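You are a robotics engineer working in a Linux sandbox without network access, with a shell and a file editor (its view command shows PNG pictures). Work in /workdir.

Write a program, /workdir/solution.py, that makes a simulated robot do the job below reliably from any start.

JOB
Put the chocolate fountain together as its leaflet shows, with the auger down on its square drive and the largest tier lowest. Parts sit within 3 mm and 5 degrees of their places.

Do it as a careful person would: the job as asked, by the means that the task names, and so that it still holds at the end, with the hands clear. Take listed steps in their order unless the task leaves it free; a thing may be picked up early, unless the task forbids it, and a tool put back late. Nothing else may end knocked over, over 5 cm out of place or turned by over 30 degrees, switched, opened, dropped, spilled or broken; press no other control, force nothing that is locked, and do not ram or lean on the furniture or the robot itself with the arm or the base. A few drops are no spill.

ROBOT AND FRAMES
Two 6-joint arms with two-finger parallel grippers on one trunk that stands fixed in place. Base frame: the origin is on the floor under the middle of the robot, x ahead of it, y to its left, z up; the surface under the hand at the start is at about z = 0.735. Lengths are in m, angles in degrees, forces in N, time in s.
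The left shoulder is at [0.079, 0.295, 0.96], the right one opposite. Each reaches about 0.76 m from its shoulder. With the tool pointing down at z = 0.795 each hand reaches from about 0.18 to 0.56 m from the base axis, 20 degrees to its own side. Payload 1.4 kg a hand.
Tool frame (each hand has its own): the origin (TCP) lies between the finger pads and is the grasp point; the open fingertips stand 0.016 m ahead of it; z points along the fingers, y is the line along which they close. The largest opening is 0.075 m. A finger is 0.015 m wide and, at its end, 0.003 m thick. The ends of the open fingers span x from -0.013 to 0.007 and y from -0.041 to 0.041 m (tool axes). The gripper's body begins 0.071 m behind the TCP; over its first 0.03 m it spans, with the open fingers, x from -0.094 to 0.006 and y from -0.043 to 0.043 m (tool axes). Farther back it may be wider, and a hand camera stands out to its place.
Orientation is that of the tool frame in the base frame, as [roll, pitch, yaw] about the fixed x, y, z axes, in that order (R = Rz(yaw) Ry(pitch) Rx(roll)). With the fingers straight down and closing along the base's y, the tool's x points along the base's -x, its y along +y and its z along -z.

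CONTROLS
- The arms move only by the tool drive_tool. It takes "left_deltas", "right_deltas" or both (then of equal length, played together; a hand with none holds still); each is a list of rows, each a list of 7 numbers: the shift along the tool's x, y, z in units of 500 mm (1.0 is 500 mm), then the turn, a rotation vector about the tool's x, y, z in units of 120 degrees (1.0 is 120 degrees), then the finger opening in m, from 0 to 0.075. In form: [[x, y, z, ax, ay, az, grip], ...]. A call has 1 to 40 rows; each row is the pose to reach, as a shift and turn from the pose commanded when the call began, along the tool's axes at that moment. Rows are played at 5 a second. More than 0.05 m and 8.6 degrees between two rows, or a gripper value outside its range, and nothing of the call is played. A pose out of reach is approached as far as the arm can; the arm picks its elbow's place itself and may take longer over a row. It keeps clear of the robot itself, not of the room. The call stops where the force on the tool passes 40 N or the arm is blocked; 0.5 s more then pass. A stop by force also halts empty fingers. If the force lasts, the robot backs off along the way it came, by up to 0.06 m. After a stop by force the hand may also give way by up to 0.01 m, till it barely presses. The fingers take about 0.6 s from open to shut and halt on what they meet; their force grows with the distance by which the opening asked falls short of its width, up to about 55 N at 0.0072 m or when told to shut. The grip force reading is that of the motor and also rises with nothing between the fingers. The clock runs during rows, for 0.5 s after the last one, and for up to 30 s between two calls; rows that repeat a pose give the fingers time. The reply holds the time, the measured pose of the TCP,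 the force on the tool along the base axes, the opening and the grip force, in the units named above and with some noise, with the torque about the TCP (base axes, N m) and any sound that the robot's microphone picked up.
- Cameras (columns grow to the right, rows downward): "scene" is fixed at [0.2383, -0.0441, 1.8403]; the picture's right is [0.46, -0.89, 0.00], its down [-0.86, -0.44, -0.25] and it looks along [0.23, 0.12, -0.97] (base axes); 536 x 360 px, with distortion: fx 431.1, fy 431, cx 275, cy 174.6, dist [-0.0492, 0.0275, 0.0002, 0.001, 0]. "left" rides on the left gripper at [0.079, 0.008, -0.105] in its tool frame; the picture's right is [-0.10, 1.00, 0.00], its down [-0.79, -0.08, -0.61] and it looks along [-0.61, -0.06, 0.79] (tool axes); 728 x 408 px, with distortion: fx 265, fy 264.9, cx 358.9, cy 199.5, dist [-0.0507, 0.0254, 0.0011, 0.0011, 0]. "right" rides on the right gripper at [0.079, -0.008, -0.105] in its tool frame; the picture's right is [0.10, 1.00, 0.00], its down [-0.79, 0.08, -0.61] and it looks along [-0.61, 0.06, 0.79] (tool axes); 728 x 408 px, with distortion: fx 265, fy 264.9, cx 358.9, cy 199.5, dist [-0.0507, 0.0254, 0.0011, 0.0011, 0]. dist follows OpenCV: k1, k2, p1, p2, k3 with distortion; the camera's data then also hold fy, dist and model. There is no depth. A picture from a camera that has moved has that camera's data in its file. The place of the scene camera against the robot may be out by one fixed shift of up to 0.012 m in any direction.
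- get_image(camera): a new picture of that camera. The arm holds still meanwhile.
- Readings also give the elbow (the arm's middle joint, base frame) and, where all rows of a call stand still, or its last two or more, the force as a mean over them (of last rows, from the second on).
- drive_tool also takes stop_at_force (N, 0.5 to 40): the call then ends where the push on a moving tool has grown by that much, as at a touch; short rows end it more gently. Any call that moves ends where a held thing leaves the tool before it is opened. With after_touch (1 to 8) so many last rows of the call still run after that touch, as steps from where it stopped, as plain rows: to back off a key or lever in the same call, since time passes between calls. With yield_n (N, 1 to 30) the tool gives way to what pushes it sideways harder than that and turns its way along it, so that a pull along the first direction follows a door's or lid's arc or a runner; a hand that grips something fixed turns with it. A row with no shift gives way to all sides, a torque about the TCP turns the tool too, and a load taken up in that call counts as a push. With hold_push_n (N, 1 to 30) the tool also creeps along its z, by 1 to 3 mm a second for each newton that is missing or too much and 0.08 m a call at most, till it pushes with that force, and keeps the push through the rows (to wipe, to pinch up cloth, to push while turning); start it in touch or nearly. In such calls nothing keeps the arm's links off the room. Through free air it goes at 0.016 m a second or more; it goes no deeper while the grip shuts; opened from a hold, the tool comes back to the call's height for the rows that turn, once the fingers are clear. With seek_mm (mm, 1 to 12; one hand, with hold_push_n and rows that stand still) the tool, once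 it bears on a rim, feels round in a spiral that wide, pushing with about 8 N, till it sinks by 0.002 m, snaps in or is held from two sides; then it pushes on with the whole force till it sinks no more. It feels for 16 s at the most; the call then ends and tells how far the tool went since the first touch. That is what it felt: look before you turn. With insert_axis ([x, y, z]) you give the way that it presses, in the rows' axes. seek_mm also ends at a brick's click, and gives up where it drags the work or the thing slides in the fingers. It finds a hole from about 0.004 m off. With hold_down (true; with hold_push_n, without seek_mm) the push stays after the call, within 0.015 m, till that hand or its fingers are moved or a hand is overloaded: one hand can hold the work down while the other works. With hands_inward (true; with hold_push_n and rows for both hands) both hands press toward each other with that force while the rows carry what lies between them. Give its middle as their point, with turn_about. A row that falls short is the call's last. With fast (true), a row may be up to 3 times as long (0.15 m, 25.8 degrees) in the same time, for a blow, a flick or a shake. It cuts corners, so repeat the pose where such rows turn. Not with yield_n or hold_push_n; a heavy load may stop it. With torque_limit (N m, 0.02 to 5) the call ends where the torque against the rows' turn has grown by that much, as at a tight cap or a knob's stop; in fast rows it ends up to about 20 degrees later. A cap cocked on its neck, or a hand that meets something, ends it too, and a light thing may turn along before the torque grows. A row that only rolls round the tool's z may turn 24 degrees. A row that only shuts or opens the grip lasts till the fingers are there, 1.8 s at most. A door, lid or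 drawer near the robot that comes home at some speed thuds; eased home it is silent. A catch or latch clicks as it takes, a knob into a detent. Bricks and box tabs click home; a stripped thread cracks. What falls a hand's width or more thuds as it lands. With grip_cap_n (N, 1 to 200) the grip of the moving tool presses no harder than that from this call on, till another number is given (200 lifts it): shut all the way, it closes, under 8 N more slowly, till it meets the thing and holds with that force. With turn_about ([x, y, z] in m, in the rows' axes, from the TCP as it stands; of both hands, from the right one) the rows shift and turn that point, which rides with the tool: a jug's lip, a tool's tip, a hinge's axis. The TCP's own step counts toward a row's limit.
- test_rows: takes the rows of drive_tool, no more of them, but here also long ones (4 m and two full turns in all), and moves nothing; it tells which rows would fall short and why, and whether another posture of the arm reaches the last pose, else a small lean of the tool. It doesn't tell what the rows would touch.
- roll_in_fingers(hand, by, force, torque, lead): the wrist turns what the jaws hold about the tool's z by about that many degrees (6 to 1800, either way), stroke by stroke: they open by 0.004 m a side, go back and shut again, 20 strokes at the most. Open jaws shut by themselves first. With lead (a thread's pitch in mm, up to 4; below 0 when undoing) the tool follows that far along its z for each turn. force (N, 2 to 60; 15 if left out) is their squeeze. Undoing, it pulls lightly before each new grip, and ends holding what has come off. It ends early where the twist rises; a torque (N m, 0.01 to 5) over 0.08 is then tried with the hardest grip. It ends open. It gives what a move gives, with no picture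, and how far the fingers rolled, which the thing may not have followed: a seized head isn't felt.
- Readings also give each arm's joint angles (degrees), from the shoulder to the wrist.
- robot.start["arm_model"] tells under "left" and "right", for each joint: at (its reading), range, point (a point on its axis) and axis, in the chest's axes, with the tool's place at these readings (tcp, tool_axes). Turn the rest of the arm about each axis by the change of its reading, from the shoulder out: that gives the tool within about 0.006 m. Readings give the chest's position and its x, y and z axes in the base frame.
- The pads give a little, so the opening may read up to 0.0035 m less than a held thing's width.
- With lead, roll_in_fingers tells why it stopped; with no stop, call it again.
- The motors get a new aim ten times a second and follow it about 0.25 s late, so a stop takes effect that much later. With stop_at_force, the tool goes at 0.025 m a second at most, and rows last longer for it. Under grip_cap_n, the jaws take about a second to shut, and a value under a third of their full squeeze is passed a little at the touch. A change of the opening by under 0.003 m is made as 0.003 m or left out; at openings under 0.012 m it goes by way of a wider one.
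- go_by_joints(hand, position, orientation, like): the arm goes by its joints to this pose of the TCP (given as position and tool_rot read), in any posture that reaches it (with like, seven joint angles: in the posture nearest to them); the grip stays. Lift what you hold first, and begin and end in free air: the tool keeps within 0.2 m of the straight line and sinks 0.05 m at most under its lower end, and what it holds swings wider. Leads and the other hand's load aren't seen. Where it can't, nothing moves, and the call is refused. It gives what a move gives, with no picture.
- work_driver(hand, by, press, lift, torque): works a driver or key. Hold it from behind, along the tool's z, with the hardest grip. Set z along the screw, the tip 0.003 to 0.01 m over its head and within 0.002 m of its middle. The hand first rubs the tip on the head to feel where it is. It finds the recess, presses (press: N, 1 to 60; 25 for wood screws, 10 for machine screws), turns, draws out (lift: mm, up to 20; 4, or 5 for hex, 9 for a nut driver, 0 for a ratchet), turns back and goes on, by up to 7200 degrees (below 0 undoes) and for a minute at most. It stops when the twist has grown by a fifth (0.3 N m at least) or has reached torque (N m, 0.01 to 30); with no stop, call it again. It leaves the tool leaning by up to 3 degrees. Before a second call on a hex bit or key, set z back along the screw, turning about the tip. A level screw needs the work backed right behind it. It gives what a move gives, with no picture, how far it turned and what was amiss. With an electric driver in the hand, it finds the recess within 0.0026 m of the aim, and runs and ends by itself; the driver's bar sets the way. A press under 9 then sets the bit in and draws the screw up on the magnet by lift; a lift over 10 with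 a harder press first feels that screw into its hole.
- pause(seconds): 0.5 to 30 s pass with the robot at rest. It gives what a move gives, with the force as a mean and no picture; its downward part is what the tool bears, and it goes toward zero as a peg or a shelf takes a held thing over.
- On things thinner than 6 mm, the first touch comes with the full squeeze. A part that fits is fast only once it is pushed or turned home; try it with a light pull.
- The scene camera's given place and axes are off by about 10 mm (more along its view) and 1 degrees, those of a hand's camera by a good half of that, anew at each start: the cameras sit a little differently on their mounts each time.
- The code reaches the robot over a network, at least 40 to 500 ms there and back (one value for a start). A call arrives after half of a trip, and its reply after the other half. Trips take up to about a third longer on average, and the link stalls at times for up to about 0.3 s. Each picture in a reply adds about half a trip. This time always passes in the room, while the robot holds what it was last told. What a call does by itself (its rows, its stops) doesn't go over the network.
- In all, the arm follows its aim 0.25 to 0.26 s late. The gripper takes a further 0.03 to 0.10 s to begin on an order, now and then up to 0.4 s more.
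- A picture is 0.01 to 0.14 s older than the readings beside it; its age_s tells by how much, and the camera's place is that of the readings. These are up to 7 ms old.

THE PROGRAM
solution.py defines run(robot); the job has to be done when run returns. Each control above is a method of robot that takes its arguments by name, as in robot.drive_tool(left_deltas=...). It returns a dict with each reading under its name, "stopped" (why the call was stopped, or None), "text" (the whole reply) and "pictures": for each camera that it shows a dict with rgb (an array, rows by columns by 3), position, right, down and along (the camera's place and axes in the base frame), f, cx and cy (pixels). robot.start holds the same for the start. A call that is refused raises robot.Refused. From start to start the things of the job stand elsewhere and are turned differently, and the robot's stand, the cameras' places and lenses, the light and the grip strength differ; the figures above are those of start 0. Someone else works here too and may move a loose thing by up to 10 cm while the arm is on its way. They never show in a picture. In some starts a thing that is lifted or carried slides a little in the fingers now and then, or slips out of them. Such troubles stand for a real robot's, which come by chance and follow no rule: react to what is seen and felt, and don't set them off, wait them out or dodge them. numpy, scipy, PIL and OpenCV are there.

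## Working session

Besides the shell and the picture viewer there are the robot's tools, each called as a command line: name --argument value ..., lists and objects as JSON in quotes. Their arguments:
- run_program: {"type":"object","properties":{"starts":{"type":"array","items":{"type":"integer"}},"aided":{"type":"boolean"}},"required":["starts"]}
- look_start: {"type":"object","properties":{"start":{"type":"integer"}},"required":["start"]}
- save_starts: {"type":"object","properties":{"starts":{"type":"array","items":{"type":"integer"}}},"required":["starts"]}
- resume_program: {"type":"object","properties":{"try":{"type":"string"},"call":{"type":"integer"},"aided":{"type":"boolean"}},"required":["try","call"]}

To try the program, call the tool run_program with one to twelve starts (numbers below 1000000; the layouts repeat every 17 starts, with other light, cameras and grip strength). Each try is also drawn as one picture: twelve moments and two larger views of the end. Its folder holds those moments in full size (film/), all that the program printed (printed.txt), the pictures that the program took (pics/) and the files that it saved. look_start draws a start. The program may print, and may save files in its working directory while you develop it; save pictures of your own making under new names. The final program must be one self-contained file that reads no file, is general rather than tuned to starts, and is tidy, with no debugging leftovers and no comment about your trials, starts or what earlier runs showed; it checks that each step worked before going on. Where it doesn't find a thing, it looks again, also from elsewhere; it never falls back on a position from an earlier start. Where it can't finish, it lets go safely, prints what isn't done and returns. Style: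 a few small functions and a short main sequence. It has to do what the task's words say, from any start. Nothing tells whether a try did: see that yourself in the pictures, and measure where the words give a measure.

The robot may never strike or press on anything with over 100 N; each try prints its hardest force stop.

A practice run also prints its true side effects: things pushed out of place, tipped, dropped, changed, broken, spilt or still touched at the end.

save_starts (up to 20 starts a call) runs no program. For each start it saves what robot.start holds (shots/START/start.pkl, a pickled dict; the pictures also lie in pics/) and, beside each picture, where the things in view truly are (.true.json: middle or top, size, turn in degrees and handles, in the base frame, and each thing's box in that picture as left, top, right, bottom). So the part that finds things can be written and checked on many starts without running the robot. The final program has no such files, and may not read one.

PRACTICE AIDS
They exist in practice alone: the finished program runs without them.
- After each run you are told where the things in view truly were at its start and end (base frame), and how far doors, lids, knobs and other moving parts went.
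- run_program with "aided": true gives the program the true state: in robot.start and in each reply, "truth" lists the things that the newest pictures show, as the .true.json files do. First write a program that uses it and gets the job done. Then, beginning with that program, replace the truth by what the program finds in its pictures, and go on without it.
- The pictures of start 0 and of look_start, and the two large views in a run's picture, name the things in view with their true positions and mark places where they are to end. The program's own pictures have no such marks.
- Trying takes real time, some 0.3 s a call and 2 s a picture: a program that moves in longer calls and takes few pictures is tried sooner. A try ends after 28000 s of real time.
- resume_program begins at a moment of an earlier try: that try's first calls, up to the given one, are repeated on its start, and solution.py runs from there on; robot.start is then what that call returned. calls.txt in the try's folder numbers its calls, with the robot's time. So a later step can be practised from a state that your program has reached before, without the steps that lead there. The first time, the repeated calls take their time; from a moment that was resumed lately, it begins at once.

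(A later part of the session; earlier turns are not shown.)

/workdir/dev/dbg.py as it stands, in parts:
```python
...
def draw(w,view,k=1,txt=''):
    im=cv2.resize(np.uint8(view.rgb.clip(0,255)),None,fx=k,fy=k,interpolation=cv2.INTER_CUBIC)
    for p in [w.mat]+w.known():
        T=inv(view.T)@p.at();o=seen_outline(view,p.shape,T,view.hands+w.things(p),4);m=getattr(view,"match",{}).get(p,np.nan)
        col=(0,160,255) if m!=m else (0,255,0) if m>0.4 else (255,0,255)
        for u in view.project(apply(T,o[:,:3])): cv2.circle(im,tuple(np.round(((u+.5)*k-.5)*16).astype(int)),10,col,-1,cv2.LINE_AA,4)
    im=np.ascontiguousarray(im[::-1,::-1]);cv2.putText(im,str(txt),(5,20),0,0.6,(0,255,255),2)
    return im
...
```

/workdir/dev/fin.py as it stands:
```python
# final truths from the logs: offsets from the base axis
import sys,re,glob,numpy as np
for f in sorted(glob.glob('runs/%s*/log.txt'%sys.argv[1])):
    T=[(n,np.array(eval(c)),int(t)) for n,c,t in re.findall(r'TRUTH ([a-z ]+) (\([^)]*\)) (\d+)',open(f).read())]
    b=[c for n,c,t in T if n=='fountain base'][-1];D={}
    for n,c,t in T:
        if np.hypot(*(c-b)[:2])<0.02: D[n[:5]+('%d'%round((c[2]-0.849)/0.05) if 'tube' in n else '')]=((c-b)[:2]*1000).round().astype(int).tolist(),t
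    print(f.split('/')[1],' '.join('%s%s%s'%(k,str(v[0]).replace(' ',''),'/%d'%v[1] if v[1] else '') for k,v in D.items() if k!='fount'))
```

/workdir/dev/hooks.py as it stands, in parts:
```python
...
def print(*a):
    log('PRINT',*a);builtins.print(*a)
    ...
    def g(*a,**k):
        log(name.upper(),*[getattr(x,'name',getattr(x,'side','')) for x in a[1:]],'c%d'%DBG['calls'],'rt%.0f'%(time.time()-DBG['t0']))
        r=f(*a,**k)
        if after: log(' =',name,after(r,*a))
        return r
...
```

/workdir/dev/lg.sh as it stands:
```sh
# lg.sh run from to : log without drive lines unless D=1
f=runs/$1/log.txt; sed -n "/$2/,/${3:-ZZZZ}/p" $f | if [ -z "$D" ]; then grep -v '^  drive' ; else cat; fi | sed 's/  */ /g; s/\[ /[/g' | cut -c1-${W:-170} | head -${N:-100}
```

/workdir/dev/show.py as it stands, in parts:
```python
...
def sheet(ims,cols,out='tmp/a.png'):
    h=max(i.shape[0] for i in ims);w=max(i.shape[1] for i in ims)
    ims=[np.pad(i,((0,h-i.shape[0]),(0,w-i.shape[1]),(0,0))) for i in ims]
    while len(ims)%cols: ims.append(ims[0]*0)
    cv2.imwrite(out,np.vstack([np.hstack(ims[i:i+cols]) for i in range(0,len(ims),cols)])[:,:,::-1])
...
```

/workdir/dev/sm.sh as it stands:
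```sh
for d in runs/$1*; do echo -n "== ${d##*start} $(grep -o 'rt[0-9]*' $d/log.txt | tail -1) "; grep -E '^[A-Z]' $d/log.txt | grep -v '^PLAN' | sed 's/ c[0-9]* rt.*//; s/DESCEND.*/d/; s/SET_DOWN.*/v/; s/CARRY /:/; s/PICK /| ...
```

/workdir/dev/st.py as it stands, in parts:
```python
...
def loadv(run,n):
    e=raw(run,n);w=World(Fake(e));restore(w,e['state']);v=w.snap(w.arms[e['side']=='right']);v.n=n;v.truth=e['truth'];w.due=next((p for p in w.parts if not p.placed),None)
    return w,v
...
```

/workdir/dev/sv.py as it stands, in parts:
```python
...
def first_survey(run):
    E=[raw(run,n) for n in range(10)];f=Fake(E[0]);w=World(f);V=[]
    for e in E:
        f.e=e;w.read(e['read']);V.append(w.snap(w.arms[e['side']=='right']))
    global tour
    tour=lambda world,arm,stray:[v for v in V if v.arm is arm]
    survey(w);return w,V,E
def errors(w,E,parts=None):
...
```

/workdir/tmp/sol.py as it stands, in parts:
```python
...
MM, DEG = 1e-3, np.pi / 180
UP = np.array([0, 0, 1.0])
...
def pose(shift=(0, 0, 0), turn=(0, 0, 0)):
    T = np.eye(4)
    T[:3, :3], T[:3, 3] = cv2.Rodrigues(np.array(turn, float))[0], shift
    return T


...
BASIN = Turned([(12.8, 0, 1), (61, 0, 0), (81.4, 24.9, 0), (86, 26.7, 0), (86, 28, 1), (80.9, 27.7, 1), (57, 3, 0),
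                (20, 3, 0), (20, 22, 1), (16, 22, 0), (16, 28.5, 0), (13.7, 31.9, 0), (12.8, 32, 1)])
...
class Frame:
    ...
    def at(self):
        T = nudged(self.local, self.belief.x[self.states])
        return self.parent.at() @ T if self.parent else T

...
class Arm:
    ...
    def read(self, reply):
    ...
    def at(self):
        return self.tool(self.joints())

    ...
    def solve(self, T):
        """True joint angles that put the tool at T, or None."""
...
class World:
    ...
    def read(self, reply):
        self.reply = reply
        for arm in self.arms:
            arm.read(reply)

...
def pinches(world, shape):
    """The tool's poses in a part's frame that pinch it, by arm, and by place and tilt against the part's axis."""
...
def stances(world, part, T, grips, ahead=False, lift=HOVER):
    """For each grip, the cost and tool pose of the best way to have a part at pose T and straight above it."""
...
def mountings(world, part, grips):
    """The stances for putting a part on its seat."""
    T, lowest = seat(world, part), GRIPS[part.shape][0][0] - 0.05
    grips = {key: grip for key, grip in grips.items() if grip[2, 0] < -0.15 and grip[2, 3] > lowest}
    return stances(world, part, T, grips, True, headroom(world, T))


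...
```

run_program --starts '[100,101,102,103,104,105,106,107,108,109,110,111]' --aided true

```text
start 100: the program ran to its end; ended at 772 s after 383 calls; force stops 0; side effects: none; picture: runs/019_start100/film.png
truly, at the start (base frame, m): fountain base middle [0.485, -0.025, 0.787], turned -90.0 degrees; tower tube middle [0.46, 0.093, 0.777], turned -46.0 degrees; basin middle [0.552, 0.301, 0.763], turned -93.0 degrees; tower tube middle [0.288, 0.035, 0.777], turned 69.0 degrees; auger middle [0.515, 0.1, 0.833], turned -90.0 degrees; medium tier middle [0.333, -0.248, 0.763], turned 127.0 degrees; large tier middle [0.563, -0.34, 0.763], turned 91.0 degrees; tower tube middle [0.296, 0.182, 0.777], turned -126.0 degrees; crown middle [0.49, -0.177, 0.759], turned -79.0 degrees; small tier middle [0.352, -0.081, 0.763], turned -92.0 degrees; fountain board middle [0.425, -0.025, 0.753], turned -90.0 degrees
truly, at the end (base frame, m): fountain base middle [0.485, -0.025, 0.787], turned -90.0 degrees; basin middle [0.485, -0.025, 0.813], turned -156.0 degrees; tower tube middle [0.485, -0.025, 0.899], turned 13.0 degrees; auger middle [0.485, -0.025, 0.895], turned -89.0 degrees; medium tier middle [0.485, -0.025, 0.903], turned 72.0 degrees; large tier middle [0.485, -0.025, 0.853], turned 80.0 degrees; tower tube middle [0.485, -0.025, 0.949], turned -72.0 degrees; crown middle [0.485, -0.024, 0.981], turned -61.0 degrees; small tier middle [0.484, -0.024, 0.953], turned -100.0 degrees
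The fountain is complete.

start 101: the program ran to its end; ended at 801 s after 399 calls; force stops 0; side effects: none; picture: runs/019_start101/film.png
truly, at the start (base frame, m): fountain base middle [0.491, -0.133, 0.787], turned -178.0 degrees; tower tube middle [0.205, 0.318, 0.756], turned 176.0 degrees; basin middle [0.527, 0.224, 0.763], turned -38.0 degrees; tower tube middle [0.355, -0.191, 0.777], turned 18.0 degrees; auger middle [0.515, 0.0, 0.833], turned -90.0 degrees; medium tier middle [0.347, -0.324, 0.763], turned -155.0 degrees; large tier middle [0.517, -0.382, 0.763], turned 102.0 degrees; tower tube middle [0.468, 0.023, 0.777], turned 174.0 degrees; crown middle [0.52, -0.265, 0.759], turned -90.0 degrees; small tier middle [0.365, -0.52, 0.76], turned 120.0 degrees; fountain board middle [0.425, -0.125, 0.753], turned -90.0 degrees
truly, at the end (base frame, m): fountain base middle [0.491, -0.133, 0.787], turned -178.0 degrees; tower tube middle [0.491, -0.132, 0.949], turned -80.0 degrees; basin middle [0.491, -0.132, 0.813], turned -87.0 degrees; auger middle [0.491, -0.133, 0.895], turned -88.0 degrees; medium tier middle [0.492, -0.132, 0.903], turned -68.0 degrees; large tier middle [0.491, -0.133, 0.853], turned 55.0 degrees; crown middle [0.491, -0.132, 0.981], turned -117.0 degrees; small tier middle [0.491, -0.131, 0.953], turned -170.0 degrees
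The fountain is complete.

start 102: the program ran to its end; ended at 184 s after 76 calls; force stops 0; side effects: cf basin is still touched; picture: runs/019_start102/film.png
truly, at the start (base frame, m): fountain base middle [0.53, 0.081, 0.787], turned -91.0 degrees; tower tube middle [0.489, 0.283, 0.777], turned -163.0 degrees; basin middle [0.571, 0.432, 0.763], turned 11.0 degrees; tower tube middle [0.564, 0.289, 0.777], turned 94.0 degrees; auger middle [0.562, 0.205, 0.833], turned -91.0 degrees; medium tier middle [0.363, 0.029, 0.763], turned 93.0 degrees; large tier middle [0.563, -0.281, 0.763], turned 157.0 degrees; tower tube middle [0.416, 0.204, 0.777], turned -156.0 degrees; crown middle [0.399, -0.199, 0.759], turned -15.0 degrees; small tier middle [0.374, -0.295, 0.763], turned 19.0 degrees; fountain board middle [0.47, 0.082, 0.753], turned -91.0 degrees
truly, at the end (base frame, m): fountain base middle [0.53, 0.081, 0.787], turned -91.0 degrees; tower tube middle [0.489, 0.283, 0.777], turned -163.0 degrees; basin middle [0.569, 0.43, 0.817], turned 11.0 degrees; tower tube middle [0.564, 0.289, 0.777], turned 94.0 degrees; auger middle [0.562, 0.205, 0.833], turned -91.0 degrees; medium tier middle [0.363, 0.029, 0.763], turned 93.0 degrees; large tier middle [0.563, -0.281, 0.763], turned 157.0 degrees; tower tube middle [0.416, 0.204, 0.777], turned -156.0 degrees; crown middle [0.399, -0.199, 0.759], turned -15.0 degrees; small tier middle [0.374, -0.295, 0.763], turned 19.0 degrees; fountain board middle [0.47, 0.082, 0.753], turned -91.0 degrees; fountain leaflet middle [0.783, 0.03, 0.868], turned -92.0 degrees
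basin: no grip was found
basin: no grip was found
basin: a pose is out of reach
basin: a pose is out of reach
basin: a pose is out of reach
basin: a pose is out of reach
basin: a pose is out of reach
basin: a pose is out of reach
basin: a pose is out of reach
a pose is out of reach
a pose is out of reach
a pose is out of reach
Not done: taking the hands clear
Not done: basin, auger, lower tube, large tier, middle tube, medium tier, upper tube, small tier, crown

start 103: the program ran to its end; ended at 720 s after 379 calls; force stops 0; side effects: none; picture: runs/019_start103/film.png
truly, at the start (base frame, m): fountain base middle [0.433, 0.007, 0.787], turned -89.0 degrees; tower tube middle [0.257, 0.284, 0.777], turned 150.0 degrees; basin middle [0.433, 0.378, 0.763], turned -82.0 degrees; tower tube middle [0.296, 0.148, 0.777], turned 5.0 degrees; auger middle [0.462, 0.132, 0.833], turned -89.0 degrees; medium tier middle [0.307, -0.147, 0.763], turned -21.0 degrees; large tier middle [0.535, -0.308, 0.763], turned 70.0 degrees; tower tube middle [0.45, 0.239, 0.777], turned 173.0 degrees; crown middle [0.437, -0.134, 0.759], turned 166.0 degrees; small tier middle [0.391, -0.29, 0.763], turned -104.0 degrees; fountain board middle [0.373, 0.006, 0.753], turned -89.0 degrees; fountain leaflet middle [0.699, 0.061, 0.868], turned -102.0 degrees
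truly, at the end (base frame, m): fountain base middle [0.433, 0.007, 0.787], turned -89.0 degrees; tower tube middle [0.433, 0.008, 0.899], turned 172.0 degrees; basin middle [0.433, 0.007, 0.813], turned -103.0 degrees; medium tier middle [0.433, 0.008, 0.903], turned -75.0 degrees; large tier middle [0.433, 0.009, 0.853], turned 74.0 degrees; tower tube middle [0.433, 0.007, 0.949], turned 142.0 degrees; crown middle [0.433, 0.007, 0.981], turned -175.0 degrees; small tier middle [0.433, 0.007, 0.953], turned -64.0 degrees
The fountain is complete.

start 104: the program ran to its end; ended at 964 s after 421 calls; force stops 0; side effects: none; picture: runs/019_start104/film.png
truly, at the start (base frame, m): fountain base middle [0.386, 0.03, 0.787], turned -90.0 degrees; tower tube middle [0.222, 0.17, 0.777], turned 77.0 degrees; basin middle [0.387, 0.305, 0.763], turned -90.0 degrees; tower tube middle [0.193, 0.051, 0.777], turned -19.0 degrees; auger middle [0.416, 0.155, 0.833], turned -90.0 degrees; medium tier middle [0.289, -0.156, 0.763], turned -91.0 degrees; large tier middle [0.399, -0.308, 0.763], turned -18.0 degrees; tower tube middle [0.34, 0.146, 0.777], turned 142.0 degrees; crown middle [0.39, -0.163, 0.759], turned -15.0 degrees; small tier middle [0.259, -0.27, 0.763], turned -90.0 degrees; fountain board middle [0.326, 0.03, 0.753], turned -90.0 degrees; fountain leaflet middle [0.622, 0.017, 0.868], turned -85.0 degrees
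truly, at the end (base frame, m): fountain base middle [0.386, 0.03, 0.787], turned -90.0 degrees; tower tube middle [0.385, 0.03, 0.899], turned 141.0 degrees; basin middle [0.385, 0.03, 0.813], turned -130.0 degrees; tower tube middle [0.385, 0.03, 0.949], turned -79.0 degrees; medium tier middle [0.385, 0.03, 0.903], turned -141.0 degrees; large tier middle [0.386, 0.029, 0.853], turned -9.0 degrees; crown middle [0.386, 0.03, 0.981], turned 9.0 degrees; small tier middle [0.386, 0.03, 0.953], turned -136.0 degrees
upper tube: the fingers missed it
The fountain is complete.

start 105: the program ran to its end; ended at 947 s after 478 calls; force stops 0; side effects: none; picture: runs/019_start105/film.png
truly, at the start (base frame, m): fountain base middle [0.385, 0.025, 0.787], turned -90.0 degrees; tower tube middle [0.428, 0.211, 0.777], turned -169.0 degrees; basin middle [0.435, 0.369, 0.763], turned 135.0 degrees; tower tube middle [0.261, 0.471, 0.755], turned -12.0 degrees; auger middle [0.415, 0.15, 0.833], turned -90.0 degrees; medium tier middle [0.275, -0.145, 0.763], turned -90.0 degrees; large tier middle [0.435, -0.274, 0.763], turned 89.0 degrees; tower tube middle [0.347, 0.144, 0.777], turned 56.0 degrees; crown middle [0.255, 0.032, 0.759], turned -128.0 degrees; small tier middle [0.253, -0.295, 0.763], turned -54.0 degrees; fountain board middle [0.325, 0.025, 0.753], turned -90.0 degrees; fountain leaflet middle [0.641, -0.033, 0.868], turned -83.0 degrees
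truly, at the end (base frame, m): fountain base middle [0.385, 0.025, 0.787], turned -90.0 degrees; basin middle [0.384, 0.025, 0.813], turned 55.0 degrees; tower tube middle [0.386, 0.026, 0.949], turned -123.0 degrees; auger middle [0.385, 0.025, 0.895], turned -90.0 degrees; medium tier middle [0.386, 0.025, 0.903], turned -151.0 degrees; large tier middle [0.385, 0.025, 0.853], turned 109.0 degrees; crown middle [0.386, 0.027, 0.981], turned -57.0 degrees; small tier middle [0.386, 0.026, 0.953], turned -3.0 degrees
The fountain is complete.

start 106: the program ran to its end; ended at 894 s after 462 calls; force stops 0; side effects: none; picture: runs/019_start106/film.png
truly, at the start (base frame, m): fountain base middle [0.358, 0.018, 0.787], turned 176.0 degrees; tower tube middle [0.234, 0.336, 0.777], turned -16.0 degrees; basin middle [0.372, 0.354, 0.763], turned -79.0 degrees; tower tube middle [0.413, 0.193, 0.777], turned -22.0 degrees; auger middle [0.409, 0.131, 0.833], turned -90.0 degrees; medium tier middle [0.267, -0.163, 0.763], turned -90.0 degrees; large tier middle [0.396, -0.269, 0.763], turned -90.0 degrees; tower tube middle [0.192, 0.199, 0.777], turned -157.0 degrees; crown middle [0.393, -0.145, 0.759], turned 95.0 degrees; small tier middle [0.254, -0.354, 0.763], turned -157.0 degrees; fountain board middle [0.318, 0.006, 0.753], turned -90.0 degrees; fountain leaflet middle [0.642, -0.083, 0.868], turned -103.0 degrees
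truly, at the end (base frame, m): fountain base middle [0.358, 0.018, 0.787], turned 176.0 degrees; tower tube middle [0.359, 0.019, 0.899], turned -54.0 degrees; basin middle [0.358, 0.018, 0.813], turned -79.0 degrees; medium tier middle [0.358, 0.018, 0.903], turned -140.0 degrees; large tier middle [0.359, 0.019, 0.853], turned -98.0 degrees; tower tube middle [0.36, 0.019, 0.949], turned 66.0 degrees; crown middle [0.36, 0.019, 0.981], turned 126.0 degrees; small tier middle [0.359, 0.019, 0.953], turned -16.0 degrees
The fountain is complete.

start 107: the program ran to its end; ended at 798 s after 405 calls; force stops 0; side effects: none; picture: runs/019_start107/film.png
truly, at the start (base frame, m): fountain base middle [0.435, -0.125, 0.787], turned -90.0 degrees; tower tube middle [0.308, 0.016, 0.777], turned 119.0 degrees; basin middle [0.446, 0.183, 0.763], turned -7.0 degrees; tower tube middle [0.261, -0.093, 0.777], turned -40.0 degrees; auger middle [0.465, 0.0, 0.833], turned -90.0 degrees; medium tier middle [0.325, -0.295, 0.763], turned -90.0 degrees; large tier middle [0.528, -0.467, 0.76], turned 77.0 degrees; tower tube middle [0.238, 0.046, 0.777], turned 92.0 degrees; crown middle [0.28, -0.179, 0.759], turned 55.0 degrees; small tier middle [0.31, -0.425, 0.763], turned -90.0 degrees; fountain board middle [0.375, -0.125, 0.753], turned -90.0 degrees; fountain leaflet middle [0.679, -0.087, 0.868], turned -87.0 degrees
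truly, at the end (base frame, m): fountain base middle [0.435, -0.125, 0.787], turned -90.0 degrees; basin middle [0.435, -0.124, 0.813], turned -47.0 degrees; auger middle [0.435, -0.125, 0.895], turned -90.0 degrees; medium tier middle [0.436, -0.124, 0.903], turned -140.0 degrees; large tier middle [0.436, -0.124, 0.853], turned 122.0 degrees; tower tube middle [0.436, -0.124, 0.949], turned 16.0 degrees; crown middle [0.436, -0.124, 0.981], turned -14.0 degrees; small tier middle [0.436, -0.124, 0.953], turned 21.0 degrees
The fountain is complete.

start 108: the program ran to its end; ended at 867 s after 404 calls; force stops 0; side effects: none; picture: runs/019_start108/film.png
truly, at the start (base frame, m): fountain base middle [0.406, 0.012, 0.787], turned -170.0 degrees; tower tube middle [0.381, 0.342, 0.777], turned -11.0 degrees; basin middle [0.535, 0.25, 0.763], turned -90.0 degrees; tower tube middle [0.39, 0.212, 0.777], turned -90.0 degrees; auger middle [0.565, 0.1, 0.833], turned -90.0 degrees; medium tier middle [0.411, -0.183, 0.763], turned 162.0 degrees; large tier middle [0.558, -0.363, 0.763], turned -147.0 degrees; tower tube middle [0.36, 0.135, 0.777], turned -73.0 degrees; crown middle [0.539, -0.137, 0.759], turned 170.0 degrees; small tier middle [0.41, -0.325, 0.763], turned -90.0 degrees; fountain board middle [0.475, -0.025, 0.753], turned -90.0 degrees
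truly, at the end (base frame, m): fountain base middle [0.406, 0.012, 0.787], turned -170.0 degrees; tower tube middle [0.406, 0.013, 0.899], turned -131.0 degrees; basin middle [0.407, 0.012, 0.813], turned -140.0 degrees; auger middle [0.406, 0.012, 0.895], turned -80.0 degrees; medium tier middle [0.406, 0.013, 0.903], turned -170.0 degrees; large tier middle [0.407, 0.013, 0.853], turned -124.0 degrees; tower tube middle [0.406, 0.013, 0.949], turned -74.0 degrees; crown middle [0.406, 0.013, 0.981], turned -157.0 degrees; small tier middle [0.405, 0.012, 0.953], turned -44.0 degrees
The fountain is complete.

start 109: the program ran to its end; ended at 753 s after 371 calls; force stops 0; side effects: none; picture: runs/019_start109/film.png
truly, at the start (base frame, m): fountain base middle [0.385, 0.025, 0.787], turned -90.0 degrees; tower tube middle [0.263, 0.027, 0.777], turned -159.0 degrees; basin middle [0.385, 0.3, 0.763], turned -90.0 degrees; tower tube middle [0.226, 0.097, 0.777], turned 78.0 degrees; auger middle [0.415, 0.15, 0.833], turned -90.0 degrees; medium tier middle [0.275, -0.145, 0.763], turned -90.0 degrees; large tier middle [0.403, -0.267, 0.763], turned -90.0 degrees; tower tube middle [0.234, 0.381, 0.777], turned 31.0 degrees; crown middle [0.391, -0.12, 0.759], turned 23.0 degrees; small tier middle [0.26, -0.323, 0.763], turned 130.0 degrees; fountain board middle [0.325, 0.025, 0.753], turned -90.0 degrees; fountain leaflet middle [0.645, 0.09, 0.868], turned -89.0 degrees
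truly, at the end (base frame, m): fountain base middle [0.385, 0.025, 0.787], turned -90.0 degrees; basin middle [0.384, 0.025, 0.813], turned -130.0 degrees; tower tube middle [0.385, 0.025, 0.949], turned 145.0 degrees; auger middle [0.385, 0.025, 0.895], turned -90.0 degrees; medium tier middle [0.385, 0.026, 0.903], turned -145.0 degrees; large tier middle [0.384, 0.025, 0.853], turned -93.0 degrees; tower tube middle [0.384, 0.025, 0.899], turned -116.0 degrees; crown middle [0.385, 0.025, 0.981], turned 36.0 degrees; small tier middle [0.385, 0.026, 0.953], turned -97.0 degrees
The fountain is complete.

start 110: the program ran to its end; ended at 797 s after 400 calls; force stops 0; side effects: none; picture: runs/019_start110/film.png
truly, at the start (base frame, m): fountain base middle [0.535, 0.025, 0.787], turned -90.0 degrees; tower tube middle [0.367, 0.263, 0.777], turned -46.0 degrees; basin middle [0.533, 0.352, 0.763], turned -88.0 degrees; tower tube middle [0.457, 0.184, 0.777], turned -72.0 degrees; auger middle [0.565, 0.15, 0.833], turned -90.0 degrees; medium tier middle [0.393, -0.093, 0.763], turned -88.0 degrees; large tier middle [0.618, -0.305, 0.763], turned -169.0 degrees; tower tube middle [0.373, 0.348, 0.777], turned 178.0 degrees; crown middle [0.518, -0.108, 0.759], turned -166.0 degrees; small tier middle [0.434, -0.303, 0.763], turned -14.0 degrees; fountain board middle [0.475, 0.025, 0.753], turned -90.0 degrees
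truly, at the end (base frame, m): fountain base middle [0.535, 0.025, 0.787], turned -90.0 degrees; tower tube middle [0.534, 0.026, 0.949], turned -14.0 degrees; basin middle [0.535, 0.026, 0.813], turned -168.0 degrees; tower tube middle [0.534, 0.026, 0.899], turned -95.0 degrees; auger middle [0.535, 0.025, 0.895], turned -90.0 degrees; medium tier middle [0.534, 0.026, 0.903], turned -56.0 degrees; large tier middle [0.534, 0.026, 0.853], turned -175.0 degrees; crown middle [0.534, 0.025, 0.981], turned -156.0 degrees; small tier middle [0.534, 0.026, 0.953], turned 16.0 degrees
The fountain is complete.

start 111: the program ran to its end; ended at 1259 s after 532 calls; force stops 0; side effects: none; picture: runs/019_start111/film.png
truly, at the start (base frame, m): fountain base middle [0.381, -0.086, 0.787], turned -90.0 degrees; tower tube middle [0.232, 0.277, 0.777], turned -124.0 degrees; basin middle [0.425, 0.276, 0.763], turned -116.0 degrees; tower tube middle [0.197, 0.092, 0.777], turned -146.0 degrees; auger middle [0.412, 0.039, 0.833], turned -90.0 degrees; medium tier middle [0.27, -0.255, 0.763], turned -90.0 degrees; large tier middle [0.4, -0.361, 0.763], turned -90.0 degrees; tower tube middle [0.234, 0.02, 0.777], turned 146.0 degrees; crown middle [0.44, -0.208, 0.759], turned -84.0 degrees; small tier middle [0.272, -0.4, 0.763], turned -99.0 degrees; fountain board middle [0.321, -0.085, 0.753], turned -90.0 degrees; fountain leaflet middle [0.636, -0.107, 0.868], turned -84.0 degrees
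truly, at the end (base frame, m): fountain base middle [0.381, -0.086, 0.787], turned -90.0 degrees; tower tube middle [0.381, -0.085, 0.899], turned 177.0 degrees; basin middle [0.382, -0.085, 0.813], turned 171.0 degrees; tower tube middle [0.381, -0.085, 0.949], turned 105.0 degrees; medium tier middle [0.38, -0.085, 0.903], turned -123.0 degrees; large tier middle [0.382, -0.085, 0.853], turned -112.0 degrees; tower tube middle [0.381, -0.085, 0.849], turned -154.0 degrees; crown middle [0.382, -0.084, 0.981], turned -126.0 degrees; small tier middle [0.382, -0.085, 0.953], turned 50.0 degrees
upper tube: it or the base isn't to be seen
small tier: it is no longer where it was
The fountain is complete.
```

```bash
cd /workdir; bash dev/sm.sh 019; D=1 N=60 W=220 bash dev/lg.sh 019_start102 'SURVEY' | grep -v TRUTH | tail -42
```

```text
== 100 rt1861 S | basin l:dd M | auger l:d | lower l:ddd | large r:dd | middle r:ddd | medium r:dd | upper l:ddd | small r:dd | crown r:d W OK 
== 101 rt1894 S | basin l:dd M | auger r:d | lower r:dddd | large r:dd | middle r:ddd | medium r:dd | upper l:ddd | small r:dd | crown r:d W OK 
== 102 rt434 S S | basin !no grip was found S | basin l !no grip was found !a pose is out of reach !a pose is out of reach !a pose is out of reach !a pose is out of reach !a pose is out of reach !a pose is out of reach !a pose is out of reach W PRINT a pose is out of reach W PRINT a pose is out of reach W PRINT a pose is out of reach PRINT Not done: taking the hands clear PRINT Not done: basin, auger, lower, large, middle tube, medium tier, upper tube, small tier, crown 
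== 103 rt1816 S | basin l:dd M | auger l:d | lower r:ddd | large r:dd | middle l:ddd | medium r:dd | upper l:ddd | small r:dd | crown r:dd W OK 
== 104 rt2219 S | basin l:dd M | auger l:d | lower l:ddd | large r:dd | middle l:dddd | medium r:dd | upper !the fingers missed it S | upper r:ddd | small r:dd | crown r:d W OK 
== 105 rt2199 S | crown l:dd | basin l:dd S M | auger l:d | lower l:ddddddd | large r:dd | middle l:ddd | medium r:dd | upper l:ddd | small l:dd | crown r:d W OK 
== 106 rt2334 S | basin l:dd M | auger l:d | lower l:dddd | large r:dd | middle r:ddd | medium r:dd | upper l:ddd | upper l:ddd | small r:dd | crown r:dddd W OK 
== 107 rt2038 S | basin l:dd M | auger r:d | lower l:ddd | large r:dd | middle r:ddd | medium r:dd | upper r:ddd | small r:dd | crown r:ddd W OK 
== 108 rt2039 S | basin l:dd M | auger l:d | lower l:ddd | large r:dd | middle l:ddd | medium r:dd | upper l:ddd | small r:dd | crown r:d W OK 
== 109 rt1759 S | basin l:dd M | auger l:d | lower l:ddd | large r:dd | middle l:ddd | medium r:dd | upper l:ddd | small r:dd | crown r:dd W OK 
== 110 rt2033 S | basin l:dd M | auger l:d | lower l:ddd | large r:dd | middle l:ddd | medium l:dd | upper l:ddd | small r:ddd | crown r:d W OK 
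== 111 rt2758 S S !unseen S | basin l:dd M | auger r:ddd | lower l:ddd | large r:ddd | middle r:ddd | medium r:dd | upper r:ddd | small !gone S | small r:dd | small r:dd | crown r:d W OK 
 drive r t25/30 [331 -421 1002] e [1. -1. 2.2] L [0. 0. 0.] F [0 -1 1] g75.0/0 
 drive r t28/35 [398 -143 1001] e [-1.5 -2.5 0.7] L [0. 0. 0.] F [1 0 1] g75.0/0 
 drive r t31/40 [419 -299 1001] e [-1.2 1. 0.8] L [0. 0. 0.] F [-3 0 0] g75.0/0 
 drive r t34/46 [333 -251 999] e [3.1 -0.7 -0.7] L [0. 0. 0.] F [1 0 0] g75.0/0 
 drive r t38/51 [272 -221 1010] e [2. -0.5 -0.5] L [0. 0. 0.] F [1 0 1] g75.0/0 
 = survey [('base', [0.528, 0.094, 0.778], 0), 'basin MISSING', ('auger', [0.556, 0.22, 0.833], 0), ('lower tube', [0.41, 0.213, 0.777], 0), ('large tier', [0.576, -0.267, 0.763], 0), ('middle tube', [0.479, 0.295, 0.777
SURVEY c22 rt225
 drive r t70/252 [300 -441 1059] e [-0. -0.5 -1.2] L [0. 0. 0.] F [0 1 -1] g75.0/0 
 drive l t73/255 [280 399 1016] e [1.3 -0.1 -0.3] L [0. 0. 0.] F [0 0 1] g75.0/0 
 drive l t77/260 [412 142 1012] e [-1.6 2.6 0.8] L [0. 0. 0.] F [-3 1 -1] g75.0/0 
 drive l t81/266 [385 260 1000] e [0.1 -1.5 0.4] L [0. 0. 0.] F [0 0 0] g75.0/0 
 drive l t83/270 [328 257 1037] e [1.9 -0.8 0.2] L [0. 0. 0.] F [1 0 -1] g75.0/0 
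 drive l t87/276 [293 290 1048] e [0.4 0.5 -0.2] L [0. 0. 0.] F [2 0 1] g75.0/0 
 drive l t89/279 [300 439 1059] e [-0.3 -1.1 -0.9] L [0. 0. 0.] F [0 0 -1] g75.0/0 
 drive r t93/283 [268 -410 1057] e [2.1 -0.8 0.8] L [0. 0. 0.] F [0 -1 1] g75.0/0 
 drive r t96/288 [404 -140 1001] e [-3.1 -1.5 1.6] L [0. 0. 0.] F [-1 0 -1] g75.0/0 
 drive r t99/293 [406 -272 1009] e [0.1 1.7 -0.4] L [0. 0. 0.] F [0 0 0] g75.0/0 
 drive r t103/298 [393 -203 1007] e [-0.7 0. -0.3] L [0. 0. 0.] F [-1 0 -1] g75.0/0 
 drive r t106/303 [288 -189 1024] e [1.8 0.7 -0.4] L [0. 0. 0.] F [1 1 0] g75.0/0 
 = survey [('base', [0.528, 0.095, 0.778], 0), ('basin', [0.568, 0.453, 0.749], 3), ('auger', [0.556, 0.221, 0.833], 0), ('lower tube', [0.41, 0.214, 0.777], 0), ('large tier', [0.576, -0.265, 0.763], 0), ('middle tube',
PICK basin c44 rt314
PLAN basin c44 rt315
PRINT basin: no grip was found
SURVEY c44 rt316
 drive r t118/327 [300 -439 1057] e [-0. 1.4 -2.9] L [0. 0. 0.] F [1 0 0] g75.0/0 
 drive l t121/330 [356 424 1022] e [-1.1 -0.4 0.8] L [0. 0. 0.] F [-1 0 0] g75.0/0 
 drive l t124/334 [389 203 974] e [0.5 2.3 1.1] L [0. 0. 0.] F [0 0 0] g75.0/0 
 drive l t127/339 [414 319 1014] e [-0.3 -2.8 0.4] L [0. 0. 0.] F [-1 -1 -1] g75.0/0 
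 drive l t130/344 [322 260 991] e [2.8 0.1 0.1] L [0. 0. 0.] F [2 1 -1] g75.0/0 
 drive l t133/348 [238 222 1016] e [0.2 -0.3 0.2] L [0. 0. 0.] F [1 1 0] g75.0/0 
 drive l t136/352 [301 440 1060] e [0.8 -0.2 0.4] L [0. 0. 0.] F [-1 0 -1] g75.0/0 
 drive r t140/356 [379 -371 977] e [-0.3 -0.2 -1.3] L [0. 0. 0.] F [0 0 0] g75.0/0 
 drive r t143/361 [452 -132 1010] e [-1.4 -3. 0.1] L [0. 0. 0.] F [0 -2 0] g75.0/0 
 drive r t146/366 [418 -336 1002] e [2.3 0.3 -1.1] L [0. 0. 0.] F [2 0 0] g75.0/0 
 drive r t150/371 [333 -149 986] e [1.5 -1.5 -0.4] L [0. 0. 0.] F [-1 0 0] g75.0/0 
 drive r t153/376 [235 -225 1002] e [2.6 2.8 -0.2] L [0. 0. 0.] F [-1 1 0] g75.0/0 
 = survey [('base', [0.529, 0.096, 0.778], 0), ('basin', [0.564, 0.458, 0.753], 3), ('auger', [0.556, 0.222, 0.833], 0), ('lower tube', [0.41, 0.215, 0.777], 0), ('large tier', [0.577, -0.264, 0.763], 1), ('middle tube',
PICK basin c66 rt387
PLAN basin c66 rt389
 = plan ('left', 'tilts', [-2, 0], 'q', [array([-11., 69., 47., 61., 91., -112.]), array([-1., 31., 116., 33., 89., -73.])], 'cost inf', 'STAGE [[0. 0. 1. ]\n [0.37 0.36 0.75]]')
 drive r t169/406 [300 -438 1061] e [-0.3 1.6 1.3] L [0. 0. 0.] F [0 1 0] g75.0/0 
 drive l t173/410 [561 457 824] e [-0.5 -0.4 2.5] L [0. 0. 0.] F [-2 -1 0] g63.1/0 
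```

```bash
cd /workdir && python3 dev/fin.py 019; D=1 N=200 W=200 bash dev/lg.sh 019_start102 'PICK basin' | tail -50
```

```text
019_start100 basin[1,0] auger[0,0] tower0[1,0] large[0,0] tower1[0,0] mediu[1,1] tower2[0,1] small[-1,0] crown[0,1]
019_start101 basin[0,0] auger[0,0] tower0[1,1] large[0,0] tower1[1,0] mediu[1,1] tower2[0,1] small[0,2] crown[0,1]
019_start102 
019_start103 basin[0,1] auger[0,0] tower0[0,1] large[0,2] tower1[-1,1] mediu[0,1] tower2[1,0] small[1,1] crown[0,0]
019_start104 basin[-1,-1] auger[-1,0] tower0[-1,-1] large[0,-1] tower1[-2,0] mediu[0,1] tower2[-1,-1] small[0,0] crown[0,0]
019_start105 basin[-1,0] auger[0,0] tower0[0,0] large[1,-1] tower1[1,1] mediu[1,1] tower2[1,0] small[1,1] crown[1,2]
019_start106 basin[0,0] auger[0,0] tower0[0,1] large[1,1] tower1[1,1] mediu[0,0] tower2[2,1] small[1,1] crown[2,1]
019_start107 basin[0,0] auger[0,0] tower0[0,1]/1 large[1,1] tower1[1,2]/1 mediu[2,2]/1 tower2[1,1] small[1,1] crown[1,1]
019_start108 basin[1,0] auger[0,0] tower0[1,0] large[1,1] tower1[0,1] mediu[0,1] tower2[0,0] small[-1,-1] crown[0,1]
019_start109 basin[0,-1] auger[0,0] tower0[-1,0] large[-1,1] tower1[-1,-1] mediu[0,1] tower2[-1,0] small[0,0] crown[0,0]
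019_start110 basin[0,0] auger[0,0] tower0[0,1]/1 large[0,1] tower1[-1,1] mediu[-1,1] tower2[-1,1] small[-1,0]/1 crown[-1,0]
019_start111 basin[0,0] auger[-1,1]/1 tower0[0,1] large[1,1] tower1[0,0] mediu[-1,0] tower2[0,1] small[1,1] crown[1,2]
PICK basin c44 rt314
PLAN basin c44 rt315
PRINT basin: no grip was found
SURVEY c44 rt316
 drive r t118/327 [300 -439 1057] e [-0. 1.4 -2.9] L [0. 0. 0.] F [1 0 0] g75.0/0 
 drive l t121/330 [356 424 1022] e [-1.1 -0.4 0.8] L [0. 0. 0.] F [-1 0 0] g75.0/0 
 drive l t124/334 [389 203 974] e [0.5 2.3 1.1] L [0. 0. 0.] F [0 0 0] g75.0/0 
 drive l t127/339 [414 319 1014] e [-0.3 -2.8 0.4] L [0. 0. 0.] F [-1 -1 -1] g75.0/0 
 drive l t130/344 [322 260 991] e [2.8 0.1 0.1] L [0. 0. 0.] F [2 1 -1] g75.0/0 
 drive l t133/348 [238 222 1016] e [0.2 -0.3 0.2] L [0. 0. 0.] F [1 1 0] g75.0/0 
 drive l t136/352 [301 440 1060] e [0.8 -0.2 0.4] L [0. 0. 0.] F [-1 0 -1] g75.0/0 
 drive r t140/356 [379 -371 977] e [-0.3 -0.2 -1.3] L [0. 0. 0.] F [0 0 0] g75.0/0 
 drive r t143/361 [452 -132 1010] e [-1.4 -3. 0.1] L [0. 0. 0.] F [0 -2 0] g75.0/0 
 drive r t146/366 [418 -336 1002] e [2.3 0.3 -1.1] L [0. 0. 0.] F [2 0 0] g75.0/0 
 drive r t150/371 [333 -149 986] e [1.5 -1.5 -0.4] L [0. 0. 0.] F [-1 0 0] g75.0/0 
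 drive r t153/376 [235 -225 1002] e [2.6 2.8 -0.2] L [0. 0. 0.] F [-1 1 0] g75.0/0 
 = survey [('base', [0.529, 0.096, 0.778], 0), ('basin', [0.564, 0.458, 0.753], 3), ('auger', [0.556, 0.222, 0.833], 0), ('lower tube', [0.41, 0.215, 0.777], 0), ('large tier', [0.577, -0.264, 0.763],
PICK basin c66 rt387
PLAN basin c66 rt389
 = plan ('left', 'tilts', [-2, 0], 'q', [array([-11., 69., 47., 61., 91., -112.]), array([-1., 31., 116., 33., 89., -73.])], 'cost inf', 'STAGE [[0. 0. 1. ]\n [0.37 0.36 0.75]]')
 drive r t169/406 [300 -438 1061] e [-0.3 1.6 1.3] L [0. 0. 0.] F [0 1 0] g75.0/0 
 drive l t173/410 [561 457 824] e [-0.5 -0.4 2.5] L [0. 0. 0.] F [-2 -1 0] g63.1/0 
 look 30 l c69 basi:85 uppe:98 mat:27 d [2.5 -0.4 0.5]
 drive l t176/415 [559 451 785] e [0.7 0.8 1.4] L [0. 0. 0.] F [1 1 -1] g63.1/0 
 look 31 l c71 basi:70 mat:0 d [-0.3 0.6 -0.2]
 drive l t179/419 [559 452 772] e [0.7 1. 0.3] L [0. 0. 0.] F [2 0 -1] g63.1/0 
 drive l t180/424 [558 450 771] e L [0. 0. 0.] F [1 1 1] g38.9/55 
 look 32 l c74 basi:70 mat:0 d [-0. -0. 0.] basin@[28.9 354.3 -49.6] t[0. -0.4] dh[-0. 0.5 -0.1 -0.2 -0. ]
 drive l t183/431 [556 449 826] e [-1.6 -1.2 -4.9] L [0. 0. 0.] F [0 0 -2] g38.9/54 T[569 430 817]/1 
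 look 33 l c76 basi:74 mat:35 d [0.4 -2.3 -1. ] basin@[27.4 350.4 4.5] t[0.8 0.4] dh[-0. 0. -0. -0. -0.]
CARRY left c76 rt433
PLAN basin c76 rt433
PRINT basin: no grip was found
PRINT basin: a pose is out of reach
PRINT basin: a pose is out of reach
PRINT basin: a pose is out of reach
PRINT basin: a pose is out of reach
PRINT basin: a pose is out of reach
PRINT basin: a pose is out of reach
PRINT basin: a pose is out of reach
WITHDRAW c76 rt434
PRINT a pose is out of reach
WITHDRAW c76 rt434
PRINT a pose is out of reach
WITHDRAW c76 rt434
PRINT a pose is out of reach
PRINT Not done: taking the hands clear
PRINT Not done: basin, auger, lower tube, large tier, middle tube, medium tier, upper tube, small tier, crown
```

```bash
cd /workdir && export OMP_NUM_THREADS=1 OPENBLAS_NUM_THREADS=1 && cat > tmp/t.py <<'E'
exec(open('dev/tb.py').read().split("if __name__=='__main__':")[0])
run='019_start102'
w,v=loadv(run,30);p=w.basin;g=pinches(w,BASIN)
print(p.at().round(3),w.mat.at()[:3,3],[a.root.at()[:3,3] for a in w.arms],[(w.belief.x[a.offsets]/DEG).round(1) for a in w.arms])
print('picks',[(k[0].side[0],float(k[1][1]),round(float(c),1)) for k,(c,_) in stances(w,p,p.at(),g).items()])
print('mounts',[(k[0].side[0],float(k[1][1]),round(float(c),1)) for k,(c,_) in mountings(w,p,g).items()])
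a=w.arms[0]
for t in (10,20,30,40,50):
    print(t,[(h,why(w,a,q)) for h in (0,20,40) for q in [a.solve(p.at()@pose(turn=UP*h*DEG)@g[a,(0.013,t)])] if q is not None])
w,V,E=first_survey(run);print(errors(w,E));print([round(100*v.match[w.mat]) for v in V if v.match[w.mat]>=0])
sheet([draw(w,v) for v in V[:4]]+[cv2.resize(cv2.imread('runs/%s/o%03d.jpg'%(run,n))[:,:,::-1],(728,408)) for n in (30,33)],2)
E
python3 tmp/t.py
```

```text
[[ 1.    0.   -0.04  0.56]
 [-0.    1.   -0.03  0.46]
 [ 0.04  0.03  1.    0.74]
 [ 0.    0.    0.    1.  ]] [0.47 0.09 0.75] [array([0.04, 0.3 , 0.96]), array([ 0.06, -0.3 ,  0.96])] [array([-1.6, -0.4, -1. , -0.8, -3.3, -2.7]), array([ 1.1, -0.1, -0.7, -3. ,  0.2, -3.8])]
picks [('l', 0.0, 12.4)]
mounts [('l', 15.0, 2.1), ('l', 20.0, 1.6), ('l', 25.0, 1.6), ('l', 30.0, 1.4), ('l', 35.0, 1.4), ('r', 35.0, 1.9), ('l', 40.0, 1.5), ('r', 40.0, 1.7), ('l', 45.0, 1.6), ('r', 45.0, 1.7), ('l', 47.5, 1.5), ('r', 47.5, 1.6), ('l', 50.0, 1.5), ('r', 50.0, 1.6), ('l', 52.5, 1.4), ('r', 52.5, 1.5), ('l', 55.0, 1.4), ('r', 55.0, 1.5), ('l', 57.5, 1.5), ('r', 57.5, 1.5), ('l', 60.0, 1.6), ('r', 60.0, 1.6), ('l', 62.5, 1.7), ('r', 62.5, 1.7), ('l', 65.0, 1.7), ('r', 65.0, 1.7), ('l', 70.0, 1.7), ('r', 70.0, 1.8)]
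10 []
20 [(0, '-4:tipb/board'), (20, '-3:tipb/board'), (40, '-3:tipb/board')]
30 [(0, '-4:tipb/board'), (20, '-4:tipb/board'), (40, '-3:tipb/board')]
40 [(0, '-5:tipb/board'), (20, '-4:tipb/board'), (40, '-3:tipb/board')]
50 [(0, '-5:tipb/board'), (20, '-5:cam/board'), (40, '-6:cam/board')]
['basin MISSING']
[0, 1, 3, 14, 6, 82, 65, 64, 83, 63]
```

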